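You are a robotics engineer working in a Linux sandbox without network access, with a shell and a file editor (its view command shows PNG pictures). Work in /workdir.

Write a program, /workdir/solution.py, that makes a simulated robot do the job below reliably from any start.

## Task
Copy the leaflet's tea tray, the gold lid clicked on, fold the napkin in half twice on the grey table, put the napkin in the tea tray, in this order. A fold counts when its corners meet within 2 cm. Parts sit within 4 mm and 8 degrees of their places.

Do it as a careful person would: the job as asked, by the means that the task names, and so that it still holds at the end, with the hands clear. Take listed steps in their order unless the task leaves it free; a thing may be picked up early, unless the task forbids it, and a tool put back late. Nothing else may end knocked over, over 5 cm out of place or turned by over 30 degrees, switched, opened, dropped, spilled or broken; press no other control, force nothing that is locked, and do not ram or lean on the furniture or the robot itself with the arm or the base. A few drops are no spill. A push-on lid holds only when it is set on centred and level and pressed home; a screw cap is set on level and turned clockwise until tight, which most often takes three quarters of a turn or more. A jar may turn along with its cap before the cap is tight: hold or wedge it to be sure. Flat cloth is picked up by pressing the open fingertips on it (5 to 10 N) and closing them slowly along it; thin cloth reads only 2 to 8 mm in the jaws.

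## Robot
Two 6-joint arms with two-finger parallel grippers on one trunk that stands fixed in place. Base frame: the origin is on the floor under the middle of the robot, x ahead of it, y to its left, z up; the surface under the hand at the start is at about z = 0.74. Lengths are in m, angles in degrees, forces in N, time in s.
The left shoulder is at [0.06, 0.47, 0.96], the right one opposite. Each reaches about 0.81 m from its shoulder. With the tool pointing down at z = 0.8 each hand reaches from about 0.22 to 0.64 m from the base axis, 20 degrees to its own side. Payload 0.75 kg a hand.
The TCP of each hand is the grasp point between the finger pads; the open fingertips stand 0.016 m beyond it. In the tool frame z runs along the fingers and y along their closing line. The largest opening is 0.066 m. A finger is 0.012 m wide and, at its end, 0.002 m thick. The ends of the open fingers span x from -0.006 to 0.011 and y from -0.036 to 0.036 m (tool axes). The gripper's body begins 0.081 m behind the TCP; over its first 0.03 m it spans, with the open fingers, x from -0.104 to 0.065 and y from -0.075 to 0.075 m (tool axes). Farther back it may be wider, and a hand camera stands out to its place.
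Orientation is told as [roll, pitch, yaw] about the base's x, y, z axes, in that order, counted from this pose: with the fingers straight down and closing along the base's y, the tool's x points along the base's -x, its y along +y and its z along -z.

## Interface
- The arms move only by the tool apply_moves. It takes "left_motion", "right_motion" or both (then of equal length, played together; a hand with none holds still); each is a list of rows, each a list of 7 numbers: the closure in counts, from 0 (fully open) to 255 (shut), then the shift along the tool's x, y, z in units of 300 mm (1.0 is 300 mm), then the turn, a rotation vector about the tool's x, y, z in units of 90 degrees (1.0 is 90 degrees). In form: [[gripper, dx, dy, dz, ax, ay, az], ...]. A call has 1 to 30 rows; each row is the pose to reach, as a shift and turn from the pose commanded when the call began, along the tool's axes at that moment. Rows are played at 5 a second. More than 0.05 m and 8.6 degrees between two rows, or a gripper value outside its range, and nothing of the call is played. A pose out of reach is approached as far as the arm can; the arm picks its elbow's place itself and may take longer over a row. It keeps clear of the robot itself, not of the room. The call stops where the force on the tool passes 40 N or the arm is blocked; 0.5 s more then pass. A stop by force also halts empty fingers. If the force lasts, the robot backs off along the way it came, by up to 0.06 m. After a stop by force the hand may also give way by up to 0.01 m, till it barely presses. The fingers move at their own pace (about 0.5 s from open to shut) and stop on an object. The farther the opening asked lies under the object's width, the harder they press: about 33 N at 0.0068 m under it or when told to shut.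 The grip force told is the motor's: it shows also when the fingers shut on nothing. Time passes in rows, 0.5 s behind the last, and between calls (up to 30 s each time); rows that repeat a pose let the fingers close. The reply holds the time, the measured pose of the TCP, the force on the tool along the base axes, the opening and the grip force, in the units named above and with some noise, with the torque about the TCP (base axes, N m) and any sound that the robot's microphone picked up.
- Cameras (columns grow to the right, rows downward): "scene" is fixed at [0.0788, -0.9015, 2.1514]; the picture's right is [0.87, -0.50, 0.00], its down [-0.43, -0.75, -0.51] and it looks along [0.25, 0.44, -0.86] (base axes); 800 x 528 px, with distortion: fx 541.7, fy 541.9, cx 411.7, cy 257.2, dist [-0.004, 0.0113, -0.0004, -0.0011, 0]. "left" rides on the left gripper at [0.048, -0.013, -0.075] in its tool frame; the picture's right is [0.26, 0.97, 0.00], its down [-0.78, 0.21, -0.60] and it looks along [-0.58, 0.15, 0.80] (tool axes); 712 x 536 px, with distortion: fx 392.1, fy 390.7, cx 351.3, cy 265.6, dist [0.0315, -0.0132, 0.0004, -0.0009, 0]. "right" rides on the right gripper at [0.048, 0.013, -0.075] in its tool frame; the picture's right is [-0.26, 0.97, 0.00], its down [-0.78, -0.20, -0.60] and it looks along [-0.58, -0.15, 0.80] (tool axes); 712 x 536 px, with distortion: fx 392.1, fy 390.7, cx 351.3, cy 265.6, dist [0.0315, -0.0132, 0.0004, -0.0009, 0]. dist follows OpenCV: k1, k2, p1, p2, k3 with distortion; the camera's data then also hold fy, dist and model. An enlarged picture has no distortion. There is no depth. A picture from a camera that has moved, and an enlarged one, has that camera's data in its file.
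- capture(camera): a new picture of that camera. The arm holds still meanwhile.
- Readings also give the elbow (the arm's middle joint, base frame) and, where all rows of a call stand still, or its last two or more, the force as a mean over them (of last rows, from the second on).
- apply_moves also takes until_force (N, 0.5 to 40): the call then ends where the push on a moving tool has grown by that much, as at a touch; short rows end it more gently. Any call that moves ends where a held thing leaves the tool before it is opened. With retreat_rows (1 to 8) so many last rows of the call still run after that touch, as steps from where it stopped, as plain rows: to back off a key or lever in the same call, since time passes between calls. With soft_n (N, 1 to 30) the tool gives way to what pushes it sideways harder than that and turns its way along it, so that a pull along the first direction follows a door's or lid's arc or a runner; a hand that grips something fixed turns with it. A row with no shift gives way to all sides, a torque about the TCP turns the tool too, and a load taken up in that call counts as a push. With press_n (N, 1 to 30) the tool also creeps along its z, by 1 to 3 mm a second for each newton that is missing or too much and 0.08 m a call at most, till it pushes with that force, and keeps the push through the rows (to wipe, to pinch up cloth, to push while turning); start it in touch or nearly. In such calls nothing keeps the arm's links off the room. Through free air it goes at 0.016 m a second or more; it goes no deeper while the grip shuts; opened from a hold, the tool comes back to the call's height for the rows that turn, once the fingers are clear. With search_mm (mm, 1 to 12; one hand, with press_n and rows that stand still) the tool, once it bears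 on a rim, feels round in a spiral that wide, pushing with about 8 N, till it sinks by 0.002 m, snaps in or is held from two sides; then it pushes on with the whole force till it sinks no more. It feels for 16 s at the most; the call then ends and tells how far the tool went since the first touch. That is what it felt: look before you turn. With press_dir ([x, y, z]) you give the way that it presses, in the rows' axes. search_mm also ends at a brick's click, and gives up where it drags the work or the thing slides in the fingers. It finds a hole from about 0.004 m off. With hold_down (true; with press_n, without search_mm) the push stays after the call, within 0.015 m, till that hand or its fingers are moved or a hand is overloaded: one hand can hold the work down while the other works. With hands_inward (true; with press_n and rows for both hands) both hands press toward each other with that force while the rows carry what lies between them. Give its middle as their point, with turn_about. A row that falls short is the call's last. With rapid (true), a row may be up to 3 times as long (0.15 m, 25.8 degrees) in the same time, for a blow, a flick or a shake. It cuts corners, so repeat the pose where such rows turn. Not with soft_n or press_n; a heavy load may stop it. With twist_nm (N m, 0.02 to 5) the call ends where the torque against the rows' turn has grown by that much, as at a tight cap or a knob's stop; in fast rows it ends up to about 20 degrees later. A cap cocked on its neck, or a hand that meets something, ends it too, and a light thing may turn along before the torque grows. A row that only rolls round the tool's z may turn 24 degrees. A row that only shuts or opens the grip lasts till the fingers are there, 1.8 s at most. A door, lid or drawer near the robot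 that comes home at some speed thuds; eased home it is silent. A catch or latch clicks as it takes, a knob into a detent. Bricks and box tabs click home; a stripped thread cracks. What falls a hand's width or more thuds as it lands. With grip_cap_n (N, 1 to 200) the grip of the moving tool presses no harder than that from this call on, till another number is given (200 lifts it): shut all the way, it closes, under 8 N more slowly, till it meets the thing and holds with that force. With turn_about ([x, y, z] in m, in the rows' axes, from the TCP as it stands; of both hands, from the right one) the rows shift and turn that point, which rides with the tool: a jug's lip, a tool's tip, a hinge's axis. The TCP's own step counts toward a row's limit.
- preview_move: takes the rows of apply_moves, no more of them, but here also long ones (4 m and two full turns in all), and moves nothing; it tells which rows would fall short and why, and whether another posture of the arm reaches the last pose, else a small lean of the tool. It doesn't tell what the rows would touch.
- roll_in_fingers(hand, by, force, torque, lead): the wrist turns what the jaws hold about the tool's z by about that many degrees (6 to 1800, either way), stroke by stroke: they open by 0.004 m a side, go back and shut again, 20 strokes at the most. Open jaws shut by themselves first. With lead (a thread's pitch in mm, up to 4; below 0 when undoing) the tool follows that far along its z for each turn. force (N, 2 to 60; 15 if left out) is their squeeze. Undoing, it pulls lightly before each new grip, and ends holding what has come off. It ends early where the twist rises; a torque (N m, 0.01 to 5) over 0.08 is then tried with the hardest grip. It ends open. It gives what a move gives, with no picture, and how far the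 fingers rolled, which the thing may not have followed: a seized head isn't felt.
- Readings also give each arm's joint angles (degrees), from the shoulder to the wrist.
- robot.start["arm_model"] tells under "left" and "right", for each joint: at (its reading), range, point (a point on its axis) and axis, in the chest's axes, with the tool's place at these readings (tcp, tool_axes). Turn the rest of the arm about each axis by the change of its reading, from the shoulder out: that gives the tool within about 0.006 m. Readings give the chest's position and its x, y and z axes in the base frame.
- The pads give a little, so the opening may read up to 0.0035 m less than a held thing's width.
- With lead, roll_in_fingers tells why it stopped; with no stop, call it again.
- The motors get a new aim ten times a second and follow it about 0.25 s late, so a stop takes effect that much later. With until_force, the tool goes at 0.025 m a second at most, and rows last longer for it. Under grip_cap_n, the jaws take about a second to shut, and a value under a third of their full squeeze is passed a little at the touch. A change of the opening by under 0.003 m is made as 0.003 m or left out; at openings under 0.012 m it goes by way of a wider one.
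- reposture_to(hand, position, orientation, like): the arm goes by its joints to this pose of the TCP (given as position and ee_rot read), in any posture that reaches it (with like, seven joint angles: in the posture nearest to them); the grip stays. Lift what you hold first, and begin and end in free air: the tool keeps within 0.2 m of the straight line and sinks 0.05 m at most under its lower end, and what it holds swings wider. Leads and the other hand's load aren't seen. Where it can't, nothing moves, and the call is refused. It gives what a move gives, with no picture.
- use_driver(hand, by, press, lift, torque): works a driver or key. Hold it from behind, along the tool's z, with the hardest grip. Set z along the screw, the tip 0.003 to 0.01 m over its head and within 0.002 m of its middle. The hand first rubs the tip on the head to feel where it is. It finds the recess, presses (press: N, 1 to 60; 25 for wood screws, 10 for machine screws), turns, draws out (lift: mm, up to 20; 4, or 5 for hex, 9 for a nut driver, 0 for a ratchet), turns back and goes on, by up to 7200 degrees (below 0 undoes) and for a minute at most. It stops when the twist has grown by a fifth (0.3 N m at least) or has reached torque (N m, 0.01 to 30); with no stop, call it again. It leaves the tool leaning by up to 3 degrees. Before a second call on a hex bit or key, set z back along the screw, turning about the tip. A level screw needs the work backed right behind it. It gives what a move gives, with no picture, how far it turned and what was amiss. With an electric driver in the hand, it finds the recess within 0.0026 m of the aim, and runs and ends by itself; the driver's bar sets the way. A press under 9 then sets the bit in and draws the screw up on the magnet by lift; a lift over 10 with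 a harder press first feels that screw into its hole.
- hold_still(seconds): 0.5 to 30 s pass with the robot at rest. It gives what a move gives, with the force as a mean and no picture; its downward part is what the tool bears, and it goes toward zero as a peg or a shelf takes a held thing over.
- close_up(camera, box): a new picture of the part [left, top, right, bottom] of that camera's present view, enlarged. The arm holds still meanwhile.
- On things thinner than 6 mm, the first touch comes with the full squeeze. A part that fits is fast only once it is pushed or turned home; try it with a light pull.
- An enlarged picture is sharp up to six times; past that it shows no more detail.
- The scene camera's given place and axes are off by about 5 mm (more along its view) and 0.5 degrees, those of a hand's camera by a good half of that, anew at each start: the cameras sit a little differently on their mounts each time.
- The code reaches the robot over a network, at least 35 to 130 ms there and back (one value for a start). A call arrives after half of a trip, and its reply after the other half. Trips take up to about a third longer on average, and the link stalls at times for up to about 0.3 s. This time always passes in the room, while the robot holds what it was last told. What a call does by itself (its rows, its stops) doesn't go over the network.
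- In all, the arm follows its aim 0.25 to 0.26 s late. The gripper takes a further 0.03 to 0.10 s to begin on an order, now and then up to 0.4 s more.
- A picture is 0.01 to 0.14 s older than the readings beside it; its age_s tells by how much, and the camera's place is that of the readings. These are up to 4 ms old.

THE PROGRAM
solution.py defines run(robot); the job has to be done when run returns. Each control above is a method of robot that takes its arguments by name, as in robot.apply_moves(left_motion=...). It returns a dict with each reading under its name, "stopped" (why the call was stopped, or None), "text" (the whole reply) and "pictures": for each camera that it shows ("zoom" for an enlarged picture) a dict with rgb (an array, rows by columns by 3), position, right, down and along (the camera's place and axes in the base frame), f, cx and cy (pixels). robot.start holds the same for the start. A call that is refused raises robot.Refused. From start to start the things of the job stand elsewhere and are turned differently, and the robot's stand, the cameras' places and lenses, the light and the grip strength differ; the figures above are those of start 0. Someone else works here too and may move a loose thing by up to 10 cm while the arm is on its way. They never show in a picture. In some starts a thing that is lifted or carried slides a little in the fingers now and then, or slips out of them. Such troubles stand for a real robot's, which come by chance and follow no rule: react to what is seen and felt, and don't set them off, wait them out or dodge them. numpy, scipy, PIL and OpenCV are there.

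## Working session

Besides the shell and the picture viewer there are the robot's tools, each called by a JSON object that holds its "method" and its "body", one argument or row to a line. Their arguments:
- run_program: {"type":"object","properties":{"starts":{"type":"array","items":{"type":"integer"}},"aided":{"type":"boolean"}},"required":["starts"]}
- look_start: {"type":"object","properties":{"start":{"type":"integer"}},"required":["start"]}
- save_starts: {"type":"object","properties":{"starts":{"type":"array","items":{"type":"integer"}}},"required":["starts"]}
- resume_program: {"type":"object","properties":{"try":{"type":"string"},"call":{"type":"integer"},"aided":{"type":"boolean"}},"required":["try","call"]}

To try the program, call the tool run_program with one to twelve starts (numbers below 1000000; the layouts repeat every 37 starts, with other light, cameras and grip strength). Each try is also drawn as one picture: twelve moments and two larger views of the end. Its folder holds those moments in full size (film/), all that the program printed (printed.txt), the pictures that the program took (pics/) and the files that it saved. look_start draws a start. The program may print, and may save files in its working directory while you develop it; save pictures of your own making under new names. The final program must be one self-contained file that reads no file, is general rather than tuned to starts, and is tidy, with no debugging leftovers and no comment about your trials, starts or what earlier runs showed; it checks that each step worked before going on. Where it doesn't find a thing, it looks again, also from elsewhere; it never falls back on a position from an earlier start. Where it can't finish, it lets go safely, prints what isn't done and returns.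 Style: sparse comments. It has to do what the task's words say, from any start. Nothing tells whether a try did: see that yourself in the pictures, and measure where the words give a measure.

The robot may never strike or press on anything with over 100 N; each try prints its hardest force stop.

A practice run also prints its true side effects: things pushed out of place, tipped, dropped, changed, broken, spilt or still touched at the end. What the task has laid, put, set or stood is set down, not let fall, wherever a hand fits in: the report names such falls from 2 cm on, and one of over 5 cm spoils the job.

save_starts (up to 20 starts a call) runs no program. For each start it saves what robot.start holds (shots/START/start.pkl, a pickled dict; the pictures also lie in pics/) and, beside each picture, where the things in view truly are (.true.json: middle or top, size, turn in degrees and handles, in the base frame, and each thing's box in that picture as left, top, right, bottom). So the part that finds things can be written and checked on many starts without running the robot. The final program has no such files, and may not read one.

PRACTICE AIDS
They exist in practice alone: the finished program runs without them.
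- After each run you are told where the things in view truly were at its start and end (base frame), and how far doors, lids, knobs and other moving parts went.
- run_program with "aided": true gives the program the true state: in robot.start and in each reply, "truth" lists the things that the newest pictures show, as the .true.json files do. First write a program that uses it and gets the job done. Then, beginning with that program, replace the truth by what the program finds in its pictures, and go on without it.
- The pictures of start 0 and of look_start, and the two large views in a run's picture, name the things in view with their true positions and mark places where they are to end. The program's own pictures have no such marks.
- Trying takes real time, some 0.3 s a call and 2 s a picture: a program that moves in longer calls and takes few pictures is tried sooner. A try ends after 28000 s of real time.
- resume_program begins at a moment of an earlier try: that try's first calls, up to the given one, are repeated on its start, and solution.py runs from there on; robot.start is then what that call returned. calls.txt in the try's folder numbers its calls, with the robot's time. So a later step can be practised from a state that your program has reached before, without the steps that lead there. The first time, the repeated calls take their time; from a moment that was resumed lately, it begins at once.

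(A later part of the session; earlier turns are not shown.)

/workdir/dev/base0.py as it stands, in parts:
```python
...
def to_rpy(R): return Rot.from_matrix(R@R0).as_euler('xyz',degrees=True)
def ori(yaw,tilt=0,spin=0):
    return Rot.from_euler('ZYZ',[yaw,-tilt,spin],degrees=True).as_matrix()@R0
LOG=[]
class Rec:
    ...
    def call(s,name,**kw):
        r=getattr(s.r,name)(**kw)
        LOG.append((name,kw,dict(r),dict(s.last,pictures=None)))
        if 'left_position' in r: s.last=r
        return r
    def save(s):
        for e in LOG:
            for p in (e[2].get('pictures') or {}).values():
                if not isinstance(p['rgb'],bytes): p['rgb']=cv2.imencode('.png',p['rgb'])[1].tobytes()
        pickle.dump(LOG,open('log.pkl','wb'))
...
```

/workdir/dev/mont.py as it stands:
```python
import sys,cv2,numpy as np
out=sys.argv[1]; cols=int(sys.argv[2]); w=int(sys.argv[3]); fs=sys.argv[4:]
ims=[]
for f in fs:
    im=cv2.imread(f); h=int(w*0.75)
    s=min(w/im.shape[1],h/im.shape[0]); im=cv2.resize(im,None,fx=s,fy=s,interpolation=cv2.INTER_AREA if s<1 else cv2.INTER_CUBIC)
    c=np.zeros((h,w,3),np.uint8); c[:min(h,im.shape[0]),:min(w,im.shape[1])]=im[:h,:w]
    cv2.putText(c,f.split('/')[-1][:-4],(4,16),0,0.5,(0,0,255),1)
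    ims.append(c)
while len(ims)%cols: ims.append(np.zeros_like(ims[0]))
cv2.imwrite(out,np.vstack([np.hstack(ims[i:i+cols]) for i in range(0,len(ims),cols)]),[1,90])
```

```bash
cd /workdir; ls runs/005_start1; head -48 runs/005_start1/printed.txt | cut -c1-600;  python3 dev/mont.py dev/m.jpg 4 400 runs/005_start1/pics/0{01,02,03,04,05,06,07,08,09,10,11,12,13,14,15,16,17,18,19,20}_*.png; ls runs/005_start1/pics | tr '\n' ' '
```

```text
calls.txt
film
film.png
log.pkl
pics
printed.txt
solution.py
{'stopped': None, 'text': 'right hand would fall short: row 2 (row 2: the arm is stretched; short by 0.503 m and 0.0 degrees; no clear posture reaches the last pose from here)', 'right hand would fall short': 'row 2 (row 2: the arm is stretched; short by 0.503 m and 0.0 degrees; no clear posture reaches the last pose from here)', 'truth': [{'name': 'small tea cup', 'centre': [0.45, 0.443, 0.767], 'size': [0.054, 0.053, 0.054], 'yaw': 89.0, 'tilt': 0, 'foot_top_z': [0.74, 0.794]}, {'name': 'small tea cup', 'centre': [0.293, 0.442, 0.767], 'size': [0.054, 0.053, 0.054], 'yaw': -104.0, 'tilt': 0,
right err mm [ 1.2  3.7 -1.9] deg [0.8 0.2 0.1] None F [2.3, 1.0, 0.3] t 2.4
time: 2.4
left_position: [0.3821, 0.2829, 0.9898]
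left_ee_rot: [0.8, 1.2, -0.2]
left_wrist_force: [-0.6, 1.0, -0.4]
left_ft_torque: [-0.06, -0.01, 0.01]
left_opening: 0.066
left_finger_force: 0.0
left_joint angles: [30.2, 4.8, 0.0, 97.6, 0.0, 79.1, 29.9]
left_elbow: [0.1329, 0.4271, 1.254]
right_position: [0.2912, -0.3313, 0.9981]
right_ee_rot: [0.9, 20.2, 0.4]
right_wrist_force: [2.3, 1.0, 0.3]
right_ft_torque: [0.07, -0.03, -0.03]
right_opening: 0.066
right_finger_force: 0.0
right_joint angles: [24.4, -3.7, 0.0, 108.7, 8.9, 93.2, 23.2]
right_elbow: [0.096, -0.4529, 1.2629]
right joints allow a turn about the tool's z of: [150.0, -190.0]
chest position: [0.0002, 0.0001, 0.96]
chest axes: [[1.0, 0.0, 0.0], [0.0, 1.0, 0.0], [0.0, 0.0, 1.0]]
dict_keys(['stopped', 'text', 'time', 'left_position', 'left_ee_rot', 'left_wrist_force', 'left_ft_torque', 'left_opening', 'left_finger_force', 'left_joint angles', 'left_elbow', 'right_position', 'right_ee_rot', 'right_wrist_force', 'right_ft_torque', 'right_opening', 'right_finger_force', 'right_joint angles', 'right_elbow', "right joints allow a turn about the tool's z of", 'chest position', 'chest axes', 'truth', 'pictures']) dict_keys([])
right err mm [-4.8 -3.   0.9] deg [ 0.1 -0.1 -0. ] None F [-3.0, -0.8, -0.7] t 3.6
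right err mm [-0.5  1.1  2.1] deg [-0.1  0.4 -0.1] None F [-3.5, -1.2, 0.1] t 4.8
right err mm [ 4.9 -2.7 -3.8] deg [0.1 0.5 0.1] None F [4.2, 1.2, -0.2] t 6.2
right err mm [-4.4 -2.8  2.1] deg [-0.3 -0.3 -0.2] None F [-3.5, -0.8, 0.0] t 7.6
right err mm [ 2.7  6.3 -4. ] deg [-0.   0.1  0.1] None F [3.9, 1.3, -1.0] t 9.0
right err mm [-2.3 -3.9  5.3] deg [ 0.1 -0.3  0.3] None F [-3.4, -2.2, -0.6] t 10.2
right err mm [ 2.3 -0.8 -0.3] deg [-0.  -0.1 -0.9] None F [-0.4, 0.4, 0.5] t 12.4
right err mm [ 2.1  4.3 -4.9] deg [0.2 0.6 0.5] None F [3.9, 1.1, -0.9] t 14.6
right err mm [ 0.1 -0.3  1. ] deg [ 0.  -0.1  0.5] None F [3.7, -0.3, -0.2] t 16.8
right err mm [-0.1 -6.   3.5] deg [-0.5 -0.2 -0.2] None F [-3.7, -0.9, -0.3] t 20.2
right err mm [ 1.   0.1 -0.5] deg [-0.1 -0.1 -0.3] None F [-2.9, -2.3, 0.1] t 22.4
right err mm [ 1.   6.5 -1.4] deg [ 0.2 -0.1  0.2] None F [2.6, 2.1, 0.1] t 25.8
right err mm [ 0.7 -2.9  0.3] deg [ 0.1 -0.1 -0.3] None F [2.1, 1.8, -0.4] t 27.2
right err mm [-4.   0.8  1.1] deg [ 0.3  0.1 -0.2] None F [-3.7, -0.9, 1.4] t 28.8
right err mm [0.5 0.4 0. ] deg [-0.2 -0.1  0.5] None F [-3.7, -0.1, 1.1] t 30.2
right err mm [ 1.3 -4.  -4.2] deg [-0.5  0.3  0.1] None F [0.3, -0.2, -2.0] t 32.4
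right err mm [-1.6  5.   6.6] deg [ 0.4  0.4 -0.1] None F [-4.3, -0.7, 0.0] t 34.8
right err mm [4.1 1.7 3.3] deg [ 0.6 -0.8 -0.1] None F [0.1, 0.3, 2.0] t 35.8
right err mm [ 1.3 -1.4  0.1] deg [-0.1 -0.5  0.2] None F [-0.1, 0.6, 0.9] t 36.7
right err mm [-2.4 -1.7 -3. ] deg [-0.3  0.6 -0.1] None F [-1.3, -0.5, 0.5] t 37.7
right err mm [-1.7 -0.6 -3.1] deg [ 0.1  0.5 -0.3] None F [-1.4, 0.2, 0.4] t 38.6
0 1 [0.1 0.1 0. ] [-2.4, 0.0, 0.3] [0.1, 0.5, -0.3]
0 1 [0.3 0.1 0. ] [0.2, -0.5, 0.5] [0.1, 0.5, -0.3]
0 1 [ 0.   0.4 -0.2] [1.5, 1.3, 0.8] [0.2, 0.3, -0.3]
0 1 [-0.1  0.   0. ] [3.1, 0.7, -0.8] [0.1, 0.4, -0.3]
000_left.json 000_left.png 000_right.json 000_right.png 000_scene.json 000_scene.png 003_right.json 003_right.png 005_right.json 005_right.png 007_right.json 007_right.png 010_right.json 010_right.png 012_right.json 012_right.png 014_right.json 014_right.png 016_right.json 016_right.png 019_right.json 019_right.png 021_right.json 021_right.png 023_right.json 023_right.png 026_right.json 026_right.png 028_right.json 028_right.png 031_right.json 031_right.png 033_right.json 033_right.png 035_right.json 035_right.png 037_right.json 037_right.png 040_right.json 040_right.png 083_left.json 083_left.png 085_left.json 085_left.png 088_left.json 088_left.png [ WARN:0@0.011] global loadsave.cpp:275 findDecoder imread_('runs/005_start1/pics/001_*.png'): can't open/read file: check file path/integrity
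Traceback (most recent call last):
  File "/workdir/dev/mont.py", line 6, in <module>
    s=min(w/im.shape[1],h/im.shape[0]); im=cv2.resize(im,None,fx=s,fy=s,interpolation=cv2.INTER_AREA if s<1 else cv2.INTER_CUBIC)
            ^^^^^^^^
AttributeError: 'NoneType' object has no attribute 'shape'
```

View /workdir/dev/m.jpg

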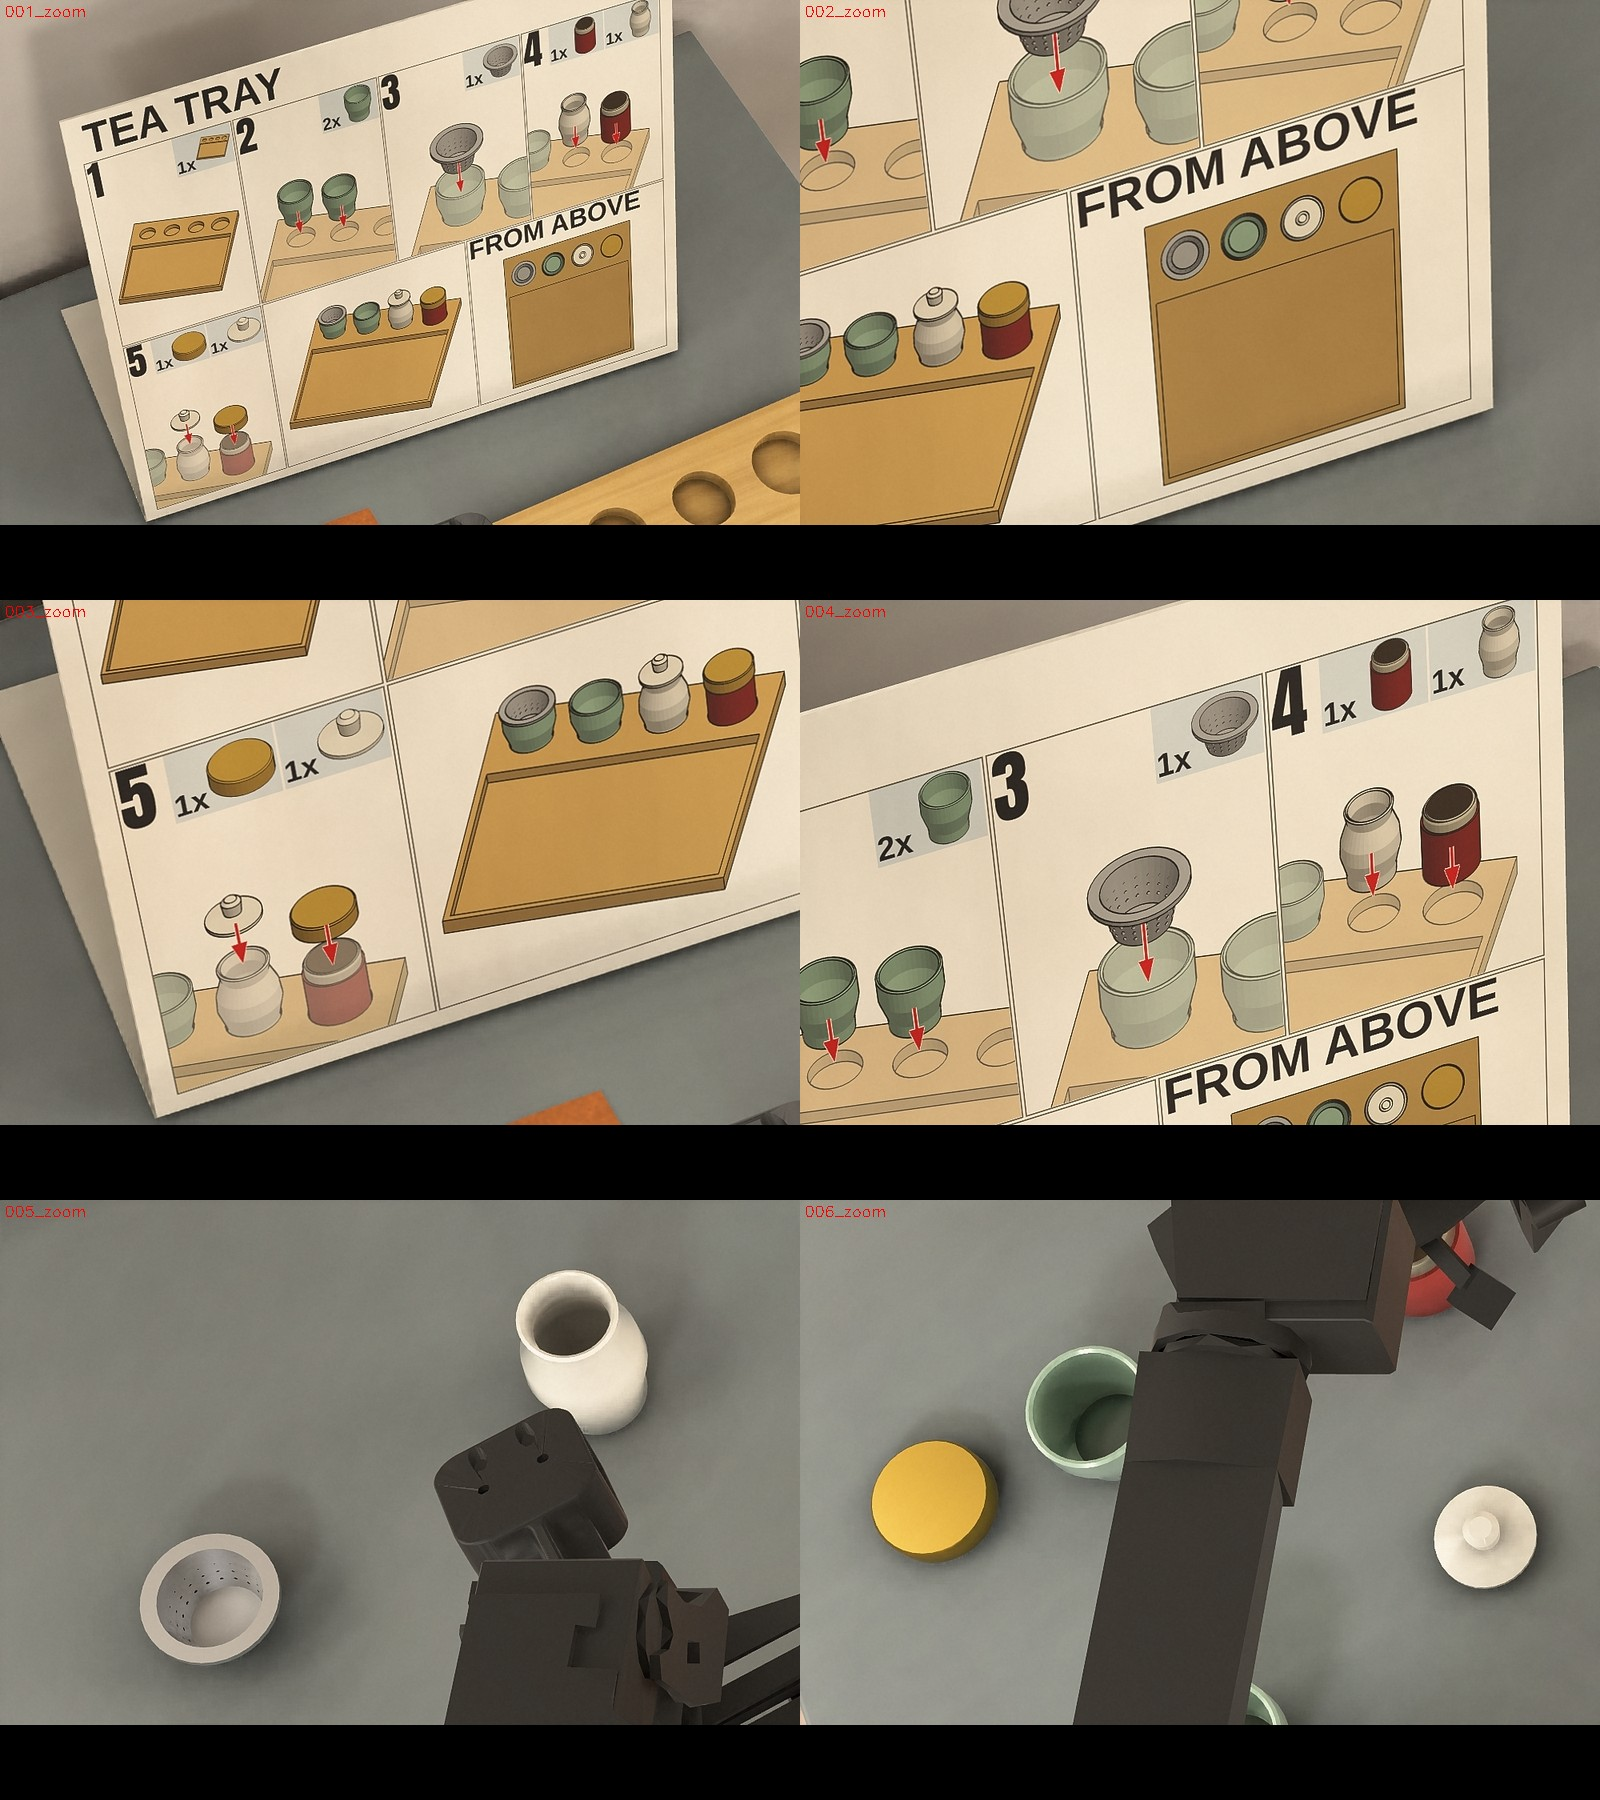

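```bash
cd /workdir; rm dev/m.jpg; python3 dev/mont.py dev/m.jpg 4 400 $(ls runs/005_start1/pics/*.png | tail -n +4)
```

```text
(no output)
```

View /workdir/dev/m.jpg

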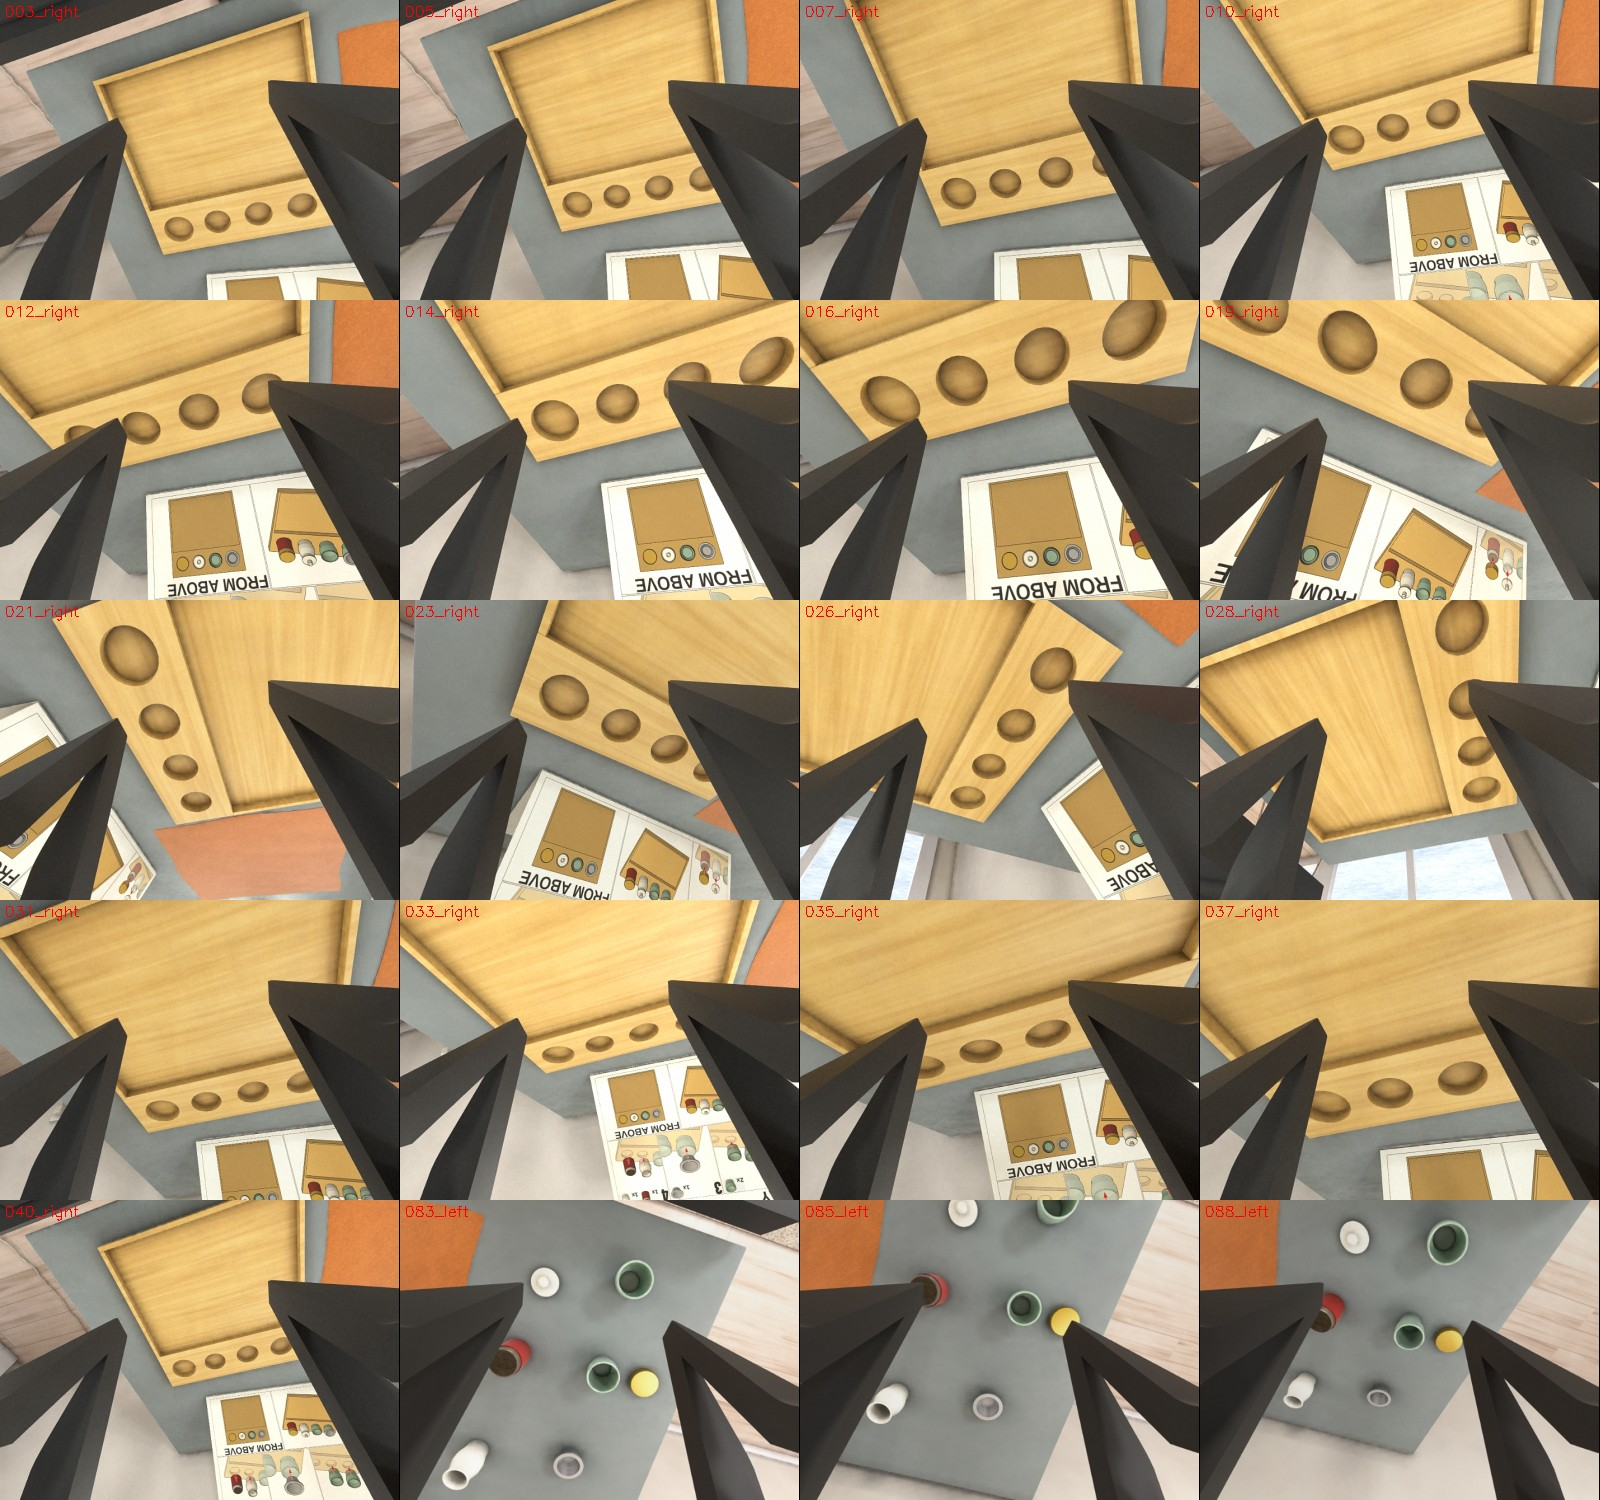

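```bash
cd /workdir; cat > dev/v0.py <<'E'
import pickle, numpy as np, cv2
from scipy.spatial.transform import Rotation as Rot
from scipy.ndimage import map_coordinates
R0=np.diag([-1.,1,-1])
def rpy(r): return Rot.from_euler('xyz',r,degrees=True).as_matrix()@R0
def rv(w): return Rot.from_rotvec(w).as_matrix()
def load(run):
    L=pickle.load(open(run+'/log.pkl','rb'))
    for e in L:
        for p in (e[2].get('pictures') or {}).values():
            if isinstance(p['rgb'],bytes): p['rgb']=cv2.imdecode(np.frombuffer(p['rgb'],np.uint8),1)
    return L
class View:
    def __init__(s,p):
        rgb=p['rgb']; s.f=p['f']; s.c=np.array([p['cx'],p['cy']])
        if 'dist' in p:
            K=np.array([[p['f'],0,p['cx']],[0,p['fy'],p['cy']],[0,0,1]]); K2=K.copy(); K2[1,1]=p['f']
            m=cv2.initUndistortRectifyMap(K,np.array(p['dist'],float),None,K2,rgb.shape[1::-1],cv2.CV_32FC1)
            rgb=cv2.remap(rgb,*m,cv2.INTER_CUBIC,borderMode=cv2.BORDER_REPLICATE)
        s.rgb=rgb; s.img=cv2.GaussianBlur(rgb.astype(np.float32),(0,0),0.8)
        s.R=Rot.from_matrix(np.array([p['right'],p['down'],p['along']]).T).as_matrix(); s.t=np.array(p['position'],float)
        s.ok=np.ones(rgb.shape[:2],bool)
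    def proj(s,P,R=None,t=None):
        q=(P-(s.t if t is None else t))@(s.R if R is None else R)
        return q[...,:2]/np.maximum(q[...,2:],1e-3)*s.f+s.c
    def sample(s,uv):
        return cv2.remap(s.img,uv[...,0].astype(np.float32),uv[...,1].astype(np.float32),cv2.INTER_LINEAR,borderMode=cv2.BORDER_REPLICATE)
    def valid(s,uv):
        h,w=s.ok.shape; u=np.round(uv).astype(int)
        i=(u[...,0]>3)&(u[...,0]<w-4)&(u[...,1]>3)&(u[...,1]<h-4)
        return i&s.ok[np.clip(u[...,1],0,h-1),np.clip(u[...,0],0,w-1)]
E
cat > dev/fit0.py <<'E'
import sys; sys.path.insert(0,'dev')
from v0 import *
from scipy.optimize import least_squares
np.set_printoptions(precision=2,suppress=True,linewidth=200)
L=load('runs/005_start1'); C=np.array([.39,-.335,0])
def model(g):
    P=[];N=[];k=[]
    def line(a,b,n,kind):
        m=int(np.linalg.norm(np.subtract(a,b))/0.006+.5) if False else 40
        for s in np.linspace(.03,.97,m): P.append(np.add(a,s*np.subtract(b,a)));N.append(n);k.append(kind)
    z=.758
    X,Y=.16,.15
    for a,b,n in [((X,-Y),(X,Y),(1,0)),((-X,-Y),(-X,Y),(-1,0)),((-X,Y),(X,Y),(0,1)),((-X,-Y),(X,-Y),(0,-1))]: line((*a,z),(*b,z),(*n,0),0)
    x0,x1,y=g[0],g[1],g[2]
    for a,b,n in [((x1,-y),(x1,y),(-1,0)),((x0,-y),(x0,y),(1,0)),((x0,y),(x1,y),(0,-1)),((x0,-y),(x1,-y),(0,1))]: line((*a,z),(*b,z),(*n,0),1)
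    for i in range(4):
        for a in np.linspace(0,2*np.pi,36,endpoint=False):
            d=np.array([np.cos(a),np.sin(a),0]); P.append(np.array([g[3],g[4+i],z])+g[8+i]*d);N.append(-d);k.append(2)
    return np.array(P)+C,np.array(N,float),np.array(k)
g=np.array([-.151,.063,.14,.112,.108,.036,-.036,-.108,.0235,.0235,.0215,.026])
def match(v,R,t,g,rng):
    P,N,k=model(g)
    T=np.cross(N,[0,0,1.]); uv=v.proj(P,R,t); tt=v.proj(P+1e-4*T,R,t)-uv; n=np.c_[tt[:,1],-tt[:,0]]; n/=np.linalg.norm(n,axis=1)[:,None]+1e-12
    n*=np.sign(((v.proj(P+1e-4*N,R,t)-uv)*n).sum(1))[:,None]
    s=np.arange(-rng-1,rng+1.1,.5); S=uv[:,None]+s[None,:,None]*n[:,None]
    I=v.sample(S); y=I[...,0]*.7+I[...,1]*.6-I[...,2]*.5
    G=(y[:,:-4]-y[:,4:]); G*=v.valid(S)[:,2:-2]; G*=np.exp(-.5*(s[2:-2]/rng)**2)
    j=np.clip(G.argmax(1),1,G.shape[1]-2); i=np.arange(len(j)); a,b,c=G[i,j-1],G[i,j],G[i,j+1]
    d=s[2:-2][j]+.25*(a-c)/np.minimum(a-2*b+c,-1e-6)*(b>=np.maximum(a,c))
    ok=(b>8)&v.valid(uv)&(((P-t)@R)[:,2]>.03)&~((k==0)&(((t-P)*N).sum(1)>0))
    return uv+d[:,None]*n,n,ok
V=[]
for e in L:
    if e[0]=='capture' and 'right' in e[2]['pictures']:
        v=View(e[2]['pictures']['right']); v.st=e[3]
        dark=cv2.morphologyEx((v.img.max(2)<85).astype(np.uint8),cv2.MORPH_OPEN,np.ones((9,9))); v.ok=cv2.dilate(dark,np.ones((9,9)))==0
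        v.x=np.zeros(6); V.append(v)
def pose(v,x): return rv(x[:3])@v.R, v.t+x[3:]
prev=np.zeros(6)
def solve(v,rngs):
    for rng in rngs:
        q,n,ok=match(v,*pose(v,v.x),g,rng); P=model(g)[0]
        v.x=least_squares(lambda x:np.r_[((v.proj(P,*pose(v,x))-q)*n).sum(1)[ok],x[3:]/.02],v.x,loss='cauchy',f_scale=max(.5,rng/6),x_scale=.01).x
for v in V: solve(v,(40,30,20,12,8,5,3))
for it in range(4):
    M=[match(v,*pose(v,v.x),g,4 if it<2 else 2.5) for v in V]
    def res(z):
        P=model(z[:12])[0]
        return np.concatenate([((v.proj(P,*pose(v,z[12+6*i:18+6*i]))-q)*n).sum(1)[ok] for i,(v,(q,n,ok)) in enumerate(zip(V,M))])
    r=least_squares(res,np.r_[g,np.concatenate([v.x for v in V])],loss='cauchy',f_scale=.5,x_scale=.01,max_nfev=8); g=r.x[:12]
    for i,v in enumerate(V): v.x=r.x[12+6*i:18+6*i]
    print(g*1000,np.median(abs(r.fun)))
ims=[]
for v,(q,n,ok) in zip(V,M):
    R,t=pose(v,v.x); Rt=rpy(v.st['right_ee_rot']); p=np.array(v.st['right_position'])
    ptrue=t+rv(v.x[:3])@(p-v.t)
    print(np.array(v.st['right_joint angles']),'rot base',np.degrees(v.x[:3]),'tool',np.degrees(Rt.T@v.x[:3]),'tcp err',(ptrue-p)*1000,ok.sum())
    im=v.rgb[:,:,::-1].copy()
    for u,o in zip(v.proj(model(g)[0],R,t),ok):
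        if abs(u).max()<2000: cv2.circle(im,tuple(int(a) for a in u),2,(0,0,255) if o else (255,0,0),-1)
    ims.append(cv2.resize(im,(356,268),interpolation=cv2.INTER_AREA))
cv2.imwrite('dev/m.jpg',np.vstack([np.hstack(ims[i:i+4]) for i in range(0,16,4)]))
pickle.dump([(v.st,v.x,v.R,v.t) for v in V],open('dev/fit0.pkl','wb'))
E
time python3 dev/fit0.py
```

```text
[-152.     63.25  140.22  111.57  107.6    35.73  -34.84 -106.47   23.29   23.03   23.31   26.43] 0.38480910306869753
[-153.02   64.68  141.61  112.25  106.31   35.61  -34.78 -105.3    22.8    22.71   22.73   26.19] 0.22393222062902646
[-152.76   65.49  142.67  112.72  105.58   35.31  -34.87 -105.11   22.6    22.57   22.57   26.06] 0.1256902462379147
[-152.59   65.87  142.99  112.94  105.23   35.12  -34.97 -105.09   22.53   22.52   22.51   26.  ] 0.08414731395151995
[ 24.4  -3.7   0.  108.7   8.9  93.2  23.2] rot base [-0.35 -1.37 -2.15] tool [-0.4  -1.4   2.12] tcp err [ 0.53  4.4  -5.95] 385
[21.   3.1  0.  99.9  7.2 95.6 20.5] rot base [-0.33 -1.5  -2.05] tool [-0.39 -1.51  2.03] tcp err [ 0.    3.61 -6.1 ] 352
[18.9 15.4  0.  92.9  6.4 91.2 18. ] rot base [-0.76 -1.25 -2.22] tool [-0.06 -1.24  2.35] tcp err [ 1.49  5.01 -5.89] 265
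[ 21.4   4.4   0.  106.9   0.3  69.3  21.2] rot base [ 0.35 -1.44 -2.06] tool [-0.36 -1.44  2.05] tcp err [ 2.27  4.36 -4.09] 245
[26.1 17.1  0.  97.9 -0.4 64.8 26.4] rot base [ 0.32 -1.56 -2.17] tool [-0.31 -1.55  2.18] tcp err [ 1.88  5.17 -4.05] 202
[ 13.4  13.8   0.  104.3   0.   62.   13.3] rot base [ 0.11 -1.55 -2.13] tool [-0.11 -1.55  2.13] tcp err [ 2.57  3.64 -3.57] 216
[17.  24.3  0.  92.2  0.  63.2 16.7] rot base [ 0.26 -1.48 -2.09] tool [-0.25 -1.49  2.09] tcp err [ 2.64  3.73 -3.78] 196
[ 17.2  25.9   0.   90.8  -0.1  63.3 -26.8] rot base [ 0.3  -2.11 -2.22] tool [ 1.26 -1.72  2.22] tcp err [ 0.13  5.8  -4.11] 163
[  5.8  12.6   0.  106.4   0.2  61.6 -84.9] rot base [ 0.21 -1.55 -2.15] tool [ 1.56 -0.21  2.14] tcp err [-0.84  4.71 -3.43] 273
[  5.2  11.2   0.  107.   -0.1  61.7 -40.3] rot base [ 0.22 -2.14 -2.04] tool [ 1.38 -1.65  2.04] tcp err [ 0.35  4.24 -4.62] 197
[31.3 21.7  0.  90.5 -0.6 67.9 76.7] rot base [ 0.57 -1.16 -2.06] tool [-1.21 -0.41  2.07] tcp err [ 1.42  2.84 -3.52] 246
[ 31.7  22.6   0.   89.8  -0.1  67.5 122.1] rot base [ 0.59 -0.96 -2.09] tool [-0.95  0.59  2.09] tcp err [ 0.05  1.3  -3.7 ] 331
[ 31.4  -7.3   0.  131.1   0.2  56.1  31. ] rot base [ 0.56 -1.23 -2.08] tool [-0.56 -1.24  2.08] tcp err [ 2.22  5.05 -3.68] 289
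[ 39.1 -17.6   0.  143.5 -19.7  39.9  53. ] rot base [ 1.22 -0.17 -2.62] tool [-0.25 -0.17  2.88] tcp err [ 0.95 12.23  3.33] 246
[ 27.6   7.7   0.  132.4 -22.5  23.7  47.2] rot base [ 1.44 -0.98 -1.82] tool [-0.74 -0.99  2.2 ] tcp err [ 2.21  6.21 -1.57] 161
[ 22.4  15.3   0.  117.4  -0.3  47.2  22. ] rot base [ 0.39 -1.33 -2.09] tool [-0.37 -1.33  2.09] tcp err [ 2.75  4.28 -3.77] 159
[ 36.  -25.3   0.  117.4  -0.2  88.4  35.8] rot base [ 0.63 -1.15 -2.07] tool [-0.64 -1.13  2.08] tcp err [ 2.6   5.32 -3.84] 353
real	0m9.263s
user	0m13.039s
sys	0m0.260s
```

```bash
cd /workdir; cat dev/base0.py > solution.py; cat >> solution.py <<'E'
def run(robot):
    b=Rec(robot); rng=np.random.default_rng(int(robot.start['left_position'][0]*1e4))
    cmd={}
    def sync(h,p,R):
        b.call('reposture_to',hand=h,position=list(p),orientation=list(to_rpy(R))); cmd[h]=(np.array(p,float),R); LOG[-1]+=(dict(cmd),)
    def mv(T,g=0,hold=0,step=0.04):
        D={}
        for h,(p,R) in T.items():
            p0,Rm=cmd[h]; D[h]=(Rm.T@(np.array(p)-p0),Rot.from_matrix(Rm.T@R).as_rotvec(degrees=True)); cmd[h]=(np.array(p,float),R)
        n=int(max(max(1,np.ceil(np.linalg.norm(d)/step),np.ceil(np.linalg.norm(w)/7)) for d,w in D.values()))
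        kw={h+'_motion':[[g,*(d*min(i+1,n)/n/0.3),*(w*min(i+1,n)/n/90)] for i in range(n+hold)] for h,(d,w) in D.items()}
        r=b.call('apply_moves',**kw); LOG[-1]+=(dict(cmd),)
        if r['stopped']: print(r['stopped'])
    tr=[t for t in robot.start['truth'] if t['name']=='tea tray' and 'top' in t][0]['top']
    sync('right',[tr[0]-0.03,tr[1],0.95],ori(0,-20)); sync('left',[0.35,0.35,1.0],ori(0,-20))
    for g in (0,85,170,255):
        mv(dict(cmd),g=g,hold=4); b.call('capture',camera='left'); b.call('capture',camera='right')
    for L,Rr in [(([0.3,0.4,0.9],ori(-20,0)),([tr[0]+.1,tr[1],0.87],ori(0,0))),(([0.62,0.25,0.92],ori(-20,30)),([tr[0]+.1,tr[1]-.1,0.87],ori(60,0))),(([0.4,0.2,0.9],ori(-40,0)),([0.35,-0.1,0.87],ori(50,0)))]:
        mv({'left':L,'right':Rr},hold=1)
        b.call('capture',camera='left'); b.call('capture',camera='right')
        for i in range(22):
            s=[0.002,0.005,0.012][i%3]
            mv({h:(np.array(B[0])+rng.normal(size=3)*s,Rot.from_rotvec(rng.normal(size=3)*s*3).as_matrix()@B[1]) for h,B in (('left',L),('right',Rr))},hold=i%2)
            if i%5==0: mv(dict(cmd))
    b.save()
E
```

```text
(no output)
```

{"method": "run_program", "body": {
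  "starts": [3,12],
  "aided": true
}}

```text
start 3: the program ran to its end; ended at 90 s after 104 calls; force stops 0; side effects: none; picture: runs/006_start3/film.png
truly, at the start (base frame, m): small tea cup middle [0.355, 0.424, 0.767], turned 147.0 degrees; small tea cup middle [0.724, 0.394, 0.767], turned -26.0 degrees; honey pot middle [0.401, 0.257, 0.777], turned 48.0 degrees; honey pot lid middle [0.29, 0.315, 0.754], turned 36.0 degrees; tea caddy middle [0.505, 0.362, 0.773], turned -80.0 degrees; tea strainer middle [0.555, 0.264, 0.754], turned 81.0 degrees; caddy lid middle [0.588, 0.389, 0.748], turned -131.0 degrees; napkin middle [0.469, -0.021, 0.74], its own corners [[0.261, 0.118, 0.741], [0.332, -0.218, 0.741], [0.667, -0.155, 0.741], [0.597, 0.182, 0.741]], 100% lying open; grey table top [0.585, -0.04, 0.74], turned -90.0 degrees; tea tray top [0.396, -0.385, 0.746], turned -90.0 degrees; tea tray middle [0.44, -0.385, 0.749], turned -90.0 degrees
truly, at the end (base frame, m): small tea cup middle [0.355, 0.424, 0.767], turned 147.0 degrees; small tea cup middle [0.724, 0.394, 0.767], turned -26.0 degrees; honey pot middle [0.401, 0.257, 0.777], turned 48.0 degrees; honey pot lid middle [0.29, 0.315, 0.754], turned 36.0 degrees; tea caddy middle [0.505, 0.362, 0.773], turned -80.0 degrees; tea strainer middle [0.555, 0.264, 0.754], turned 81.0 degrees; caddy lid middle [0.588, 0.389, 0.748], turned -131.0 degrees; napkin middle [0.469, -0.021, 0.74], its own corners [[0.261, 0.118, 0.741], [0.332, -0.218, 0.741], [0.667, -0.155, 0.741], [0.597, 0.182, 0.741]], 100% lying open; grey table top [0.585, -0.04, 0.74], turned -90.0 degrees; tea tray top [0.396, -0.385, 0.746], turned -90.0 degrees; tea tray middle [0.44, -0.385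, 0.749], turned -90.0 degrees

start 12: the program ran to its end; ended at 95 s after 104 calls; force stops 0; side effects: none; picture: runs/006_start12/film.png
truly, at the start (base frame, m): small tea cup middle [0.302, 0.528, 0.767], turned -171.0 degrees; small tea cup middle [0.642, 0.343, 0.767], turned 64.0 degrees; honey pot middle [0.728, 0.306, 0.777], turned -121.0 degrees; honey pot lid middle [0.284, 0.393, 0.754], turned 155.0 degrees; tea caddy middle [0.428, 0.483, 0.773], turned 168.0 degrees; tea strainer middle [0.464, 0.576, 0.754], turned -94.0 degrees; caddy lid middle [0.5, 0.399, 0.748], turned -68.0 degrees; napkin middle [0.458, 0.088, 0.74], its own corners [[0.283, 0.267, 0.741], [0.283, -0.077, 0.741], [0.624, -0.084, 0.741], [0.625, 0.26, 0.741]], 100% lying open; grey table top [0.585, 0.06, 0.74], turned -90.0 degrees; tea tray top [0.396, -0.285, 0.746], turned -90.0 degrees; tea tray middle [0.44, -0.285, 0.749], turned -90.0 degrees
truly, at the end (base frame, m): small tea cup middle [0.302, 0.528, 0.767], turned -171.0 degrees; small tea cup middle [0.642, 0.343, 0.767], turned 64.0 degrees; honey pot middle [0.728, 0.306, 0.777], turned -121.0 degrees; honey pot lid middle [0.284, 0.393, 0.754], turned 155.0 degrees; tea caddy middle [0.428, 0.483, 0.773], turned 168.0 degrees; tea strainer middle [0.464, 0.576, 0.754], turned -94.0 degrees; caddy lid middle [0.5, 0.399, 0.748], turned -68.0 degrees; napkin middle [0.458, 0.088, 0.74], its own corners [[0.283, 0.267, 0.741], [0.283, -0.077, 0.741], [0.624, -0.084, 0.741], [0.625, 0.26, 0.741]], 100% lying open; grey table top [0.585, 0.06, 0.74], turned -90.0 degrees; tea tray top [0.396, -0.285, 0.746], turned -90.0 degrees; tea tray middle [0.44, -0.285, 0.749], turned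 -90.0 degrees; tea tray leaflet middle [0.783, -0.22, 0.873], turned -79.0 degrees
```

```bash
ls /workdir/runs
```

```text
002_start1
004_start1
005_start1
006_start12
006_start3
```

```bash
cd /workdir; cat > dev/kin.py <<'E'
import numpy as np
from scipy.spatial.transform import Rotation as Rot
SH={'left':np.array([.06,.47,.96]),'right':np.array([.06,-.47,.96])}
L1=np.hypot(.0595,.3); A1=np.arctan2(.0595,.3); L2=.3; L3=.2
def rx(a): c,s=np.cos(a),np.sin(a); return np.array([[1,0,0],[0,c,-s],[0,s,c]])
def ry(a): c,s=np.cos(a),np.sin(a); return np.array([[c,0,s],[0,1,0],[-s,0,c]])
def rz(a): c,s=np.cos(a),np.sin(a); return np.array([[c,-s,0],[s,c,0],[0,0,1]])
def fk(h,q):
    U=rz(q[0])@ry(q[1]); F=U@ry(q[2]); R=F@rz(q[3])@ry(q[4])@rz(q[5])
    return SH[h]+U@[.0595,0,.3]+F[:,2]*L2+R[:,2]*L3,R
def ik(h,p,R):
    w=p-L3*R[:,2]-SH[h]; r=np.hypot(w[0],w[1]); d=np.linalg.norm(w)
    a=np.arccos(np.clip((L1**2+d*d-L2**2)/(2*L1*d),-1,1)); b=np.arccos(np.clip((d*d-L1**2-L2**2)/(2*L1*L2),-1,1))
    q=[np.arctan2(w[1],w[0]),np.arctan2(r,w[2])-a-A1,b+A1]
    M=(rz(q[0])@ry(q[1]+q[2])).T@R
    return np.array(q+[np.arctan2(M[1,2],M[0,2]),np.arccos(np.clip(M[2,2],-1,1)),np.arctan2(M[2,1],-M[2,0])])
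def jq(h,st):
    q=np.radians(np.array(st[h+'_joint angles'])[[0,1,3,4,5,6]])
    return q*([-1,1,1,-1,1,-1] if h=='left' else 1)
E
cat > dev/fr.py <<'E'
import sys; sys.path.insert(0,'dev')
from v0 import *; from kin import *
np.set_printoptions(precision=2,suppress=True,linewidth=220)
L=load('runs/006_start3'); h='right'
prev=None
for e in L:
    if len(e)==5 and h in e[4]:
        st=e[2]; q=ik(h,np.array(st[h+'_position']),rpy(st[h+'_ee_rot'])); qc=ik(h,*e[4][h])
        if prev is not None: print(len(e[1].get('left_motion',[])),'dq',np.degrees(q-prev),'e',np.degrees(qc-q),'chk',np.degrees(q-jq(h,st)) if len(e[1].get('left_motion',[]))>3 else '')
        prev=q
E
python3 dev/fr.py | head -48
```

```text
0 dq [ 0.01 -0.01  0.02 -0.01  0.09 -0.09] e [-0.14 -1.24 -0.07  0.07  0.16 -0.41] chk 
5 dq [-0.03 -0.    0.02 -0.01 -0.02 -0.03] e [-0.11 -1.24 -0.09  0.08  0.18 -0.38] chk [ 0.01  0.02 -0.09 -0.03 -0.03  0.08]
5 dq [-0.02 -0.    0.    0.11  0.07 -0.03] e [-0.09 -1.24 -0.1  -0.03  0.1  -0.35] chk [-0.02  0.02 -0.09 -0.02  0.04  0.06]
5 dq [ 0.02 -0.04  0.03  0.01  0.    0.02] e [-0.11 -1.2  -0.13 -0.04  0.1  -0.37] chk [ 0.   -0.02 -0.06 -0.01  0.05  0.08]
5 dq [-0.04 -0.06  0.25  0.08 -0.21 -0.06] e [-0.07 -1.14 -0.38 -0.12  0.31 -0.31] chk [-0.04  0.02 -0.11  0.07  0.04  0.02]
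6 dq [ -1.56  14.89  -8.83  -4.49 -25.38  -0.82] e [-0.26 -0.4  -1.05  0.02  0.02 -0.37] chk [-0.01  0.01 -0.04 -0.02 -0.04  0.1 ]
1 dq [-0.06  0.68 -0.6  -0.16 -0.77 -0.08] e [-0.27 -0.37 -0.87 -0.    0.04 -0.15] chk 
1 dq [-0.04  0.11 -0.06 -0.   -0.05 -0.03] e [-0.24 -0.49 -0.8  -0.    0.09 -0.12] chk 
2 dq [-0.62 -0.52  1.78  1.31 -0.94 -2.36] e [-0.27 -1.78 -0.18  0.21  0.17 -0.43] chk 
1 dq [ 1.33  0.32 -0.15 -6.1   0.1   8.05] e [ 0.29 -0.37 -0.88 -0.4   0.07  0.47] chk 
2 dq [-1.06  0.04 -0.68  5.04  0.73 -6.27] e [-0.2  -0.97 -0.98  0.25  0.27 -0.47] chk 
1 dq [ 0.24  0.01 -0.68 -1.36  0.8   0.37] e [ 0.32 -1.22 -0.85 -0.11  0.06  0.36] chk 
2 dq [-1.44 -2.86  6.    3.5  -4.22 -4.  ] e [-0.14 -1.85  0.22  0.03 -0.2  -0.12] chk 
1 dq [-0.07 -0.07  0.06  0.12  0.01 -0.13] e [-0.07 -1.77  0.16 -0.08 -0.2   0.01] chk 
1 dq [ 1.67  2.11 -5.37 -3.    3.96  4.71] e [ 0.2  -0.39 -0.99 -0.11  0.26  0.47] chk 
2 dq [-0.2   0.03 -0.12  0.14  0.87 -1.17] e [-0.36 -1.59 -0.15  0.27 -0.01 -0.55] chk 
1 dq [-2.86 -3.61  3.51  1.43  0.58 -1.4 ] e [-0.14 -1.79  0.2   0.11  0.   -0.38] chk 
2 dq [ 2.62  3.12 -2.77 -0.81 -1.74  1.19] e [ 0.05 -0.28 -1.19 -0.05  0.16  0.13] chk 
1 dq [-0.08  0.74 -1.91 -0.07  1.89  0.36] e [-0.24 -0.29 -1.16  0.    0.44  0.43] chk 
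1 dq [-0.03  0.01 -0.02 -0.    0.01 -0.03] e [-0.21 -0.3  -1.14  0.01  0.43  0.46] chk 
2 dq [ 3.92  0.01  1.96 -2.08 -4.33  2.29] e [ 0.12 -0.67 -0.28 -0.5   0.    0.71] chk 
1 dq [-3.6  -0.02 -0.96  2.18  3.22 -1.92] e [-0.13 -0.53 -1.19  0.36  0.33 -0.24] chk 
2 dq [-0.14  0.02  0.03 -0.31 -0.21 -1.49] e [-0.22 -1.34 -0.28 -0.14  0.05 -0.13] chk 
1 dq [ 2.11  0.2   0.75 -2.12 -2.23  1.59] e [ 0.21 -0.39  0.08 -0.45 -0.33  0.65] chk 
2 dq [-1.43  0.1  -1.84  2.1   3.14  0.7 ] e [-0.19 -0.65 -0.91  0.09  0.06  0.33] chk 
1 dq [ 0.   -0.03  0.03 -0.02 -0.1   0.11] e [-0.19 -0.62 -0.94  0.11  0.16  0.22] chk 
1 dq [-1.93  0.71  0.15  0.63  0.14 -1.43] e [-0.09 -0.36 -0.08  0.18 -0.01 -0.25] chk 
2 dq [ 3.26  2.86 -3.63 -1.97  0.01  1.35] e [ 0.01 -0.67 -0.48  0.01 -0.3   0.09] chk 
1 dq [-1.02 -2.98  3.83  1.06 -1.24  0.11] e [-0.13 -1.8   0.06  0.17 -0.07 -0.12] chk 
2 dq [-1.13  2.14 -3.68  0.13  2.92 -1.72] e [-0.05 -0.27 -1.04 -0.37  0.23 -0.13] chk 
1 dq [-1.57  0.07  5.33  1.   -6.16 -0.74] e [-0.16 -1.5  -0.08  0.19 -0.29 -0.13] chk 
1 dq [-0.01 -0.04  0.2   0.12 -0.18 -0.07] e [-0.16 -1.46 -0.28  0.08 -0.1  -0.06] chk 
2 dq [ 2.01 -2.53 -0.74 -1.37  3.7   2.09] e [ 0.   -1.47 -1.32 -0.02  0.15  0.04] chk 
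10 dq [-12.93  -0.86   1.07   0.59  -0.73 -73.18] e [-0.22 -1.48 -0.32  0.04 -0.03 -0.25] chk [-0.05 -0.03 -0.06  0.06  0.03 -0.02]
1 dq [ 0.01 -0.08  0.13 -0.47 -0.39  0.24] e [-0.   -1.27 -0.5  -0.23  0.13  0.31] chk 
1 dq [ 0.03  0.02 -0.05 -0.2   0.13  0.22] e [-0.03 -1.29 -0.45 -0.03  0.    0.08] chk 
2 dq [-0.31  0.08 -0.02  0.57  0.02 -0.09] e [-0.24 -1.04 -0.43  0.06  0.2  -0.29] chk 
1 dq [ 0.95 -0.09  0.09 -3.56  1.72  7.28] e [ 0.22 -1.26 -0.68 -0.19 -0.    0.36] chk 
2 dq [-0.43 -0.39  0.36  2.83 -1.22 -6.69] e [-0.24 -1.62 -0.25  0.32  0.08 -0.44] chk 
1 dq [-0.68  0.57 -2.54  0.65  0.74 -0.62] e [-0.15 -0.25 -1.18  0.01  0.07 -0.19] chk 
2 dq [ 2.22  1.87  0.91 -3.91 -0.61  6.87] e [ 0.17 -0.17 -0.43 -0.2   0.14  0.41] chk 
1 dq [-0.02  0.05  0.09 -0.09 -0.08  0.23] e [ 0.19 -0.23 -0.52 -0.12  0.21  0.18] chk 
1 dq [-1.93 -2.86  2.1   3.94 -1.35 -7.5 ] e [-0.26 -1.62 -0.15  0.46  0.06 -0.57] chk 
2 dq [ 0.78 -0.04  0.07 -0.29  0.48  1.83] e [ 0.13 -0.53 -1.13  0.04  0.28  0.26] chk 
1 dq [-1.98 -0.52 -0.66  3.01  3.59 -5.71] e [-0.15 -1.41 -1.47  0.39  0.74 -0.62] chk 
2 dq [ 1.13  0.91 -0.69 -2.34 -2.52  3.52] e [ 0.18 -0.34 -1.12  0.04  0.08  0.22] chk 
1 dq [-0.07 -1.    3.37  0.47 -2.02 -0.42] e [-0.21 -1.67 -0.04  0.16 -0.21  0.02] chk 
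1 dq [-0.02 -0.19  0.2   0.05 -0.15 -0.05] e [-0.19 -1.48 -0.24  0.12 -0.06  0.07] chk 
```

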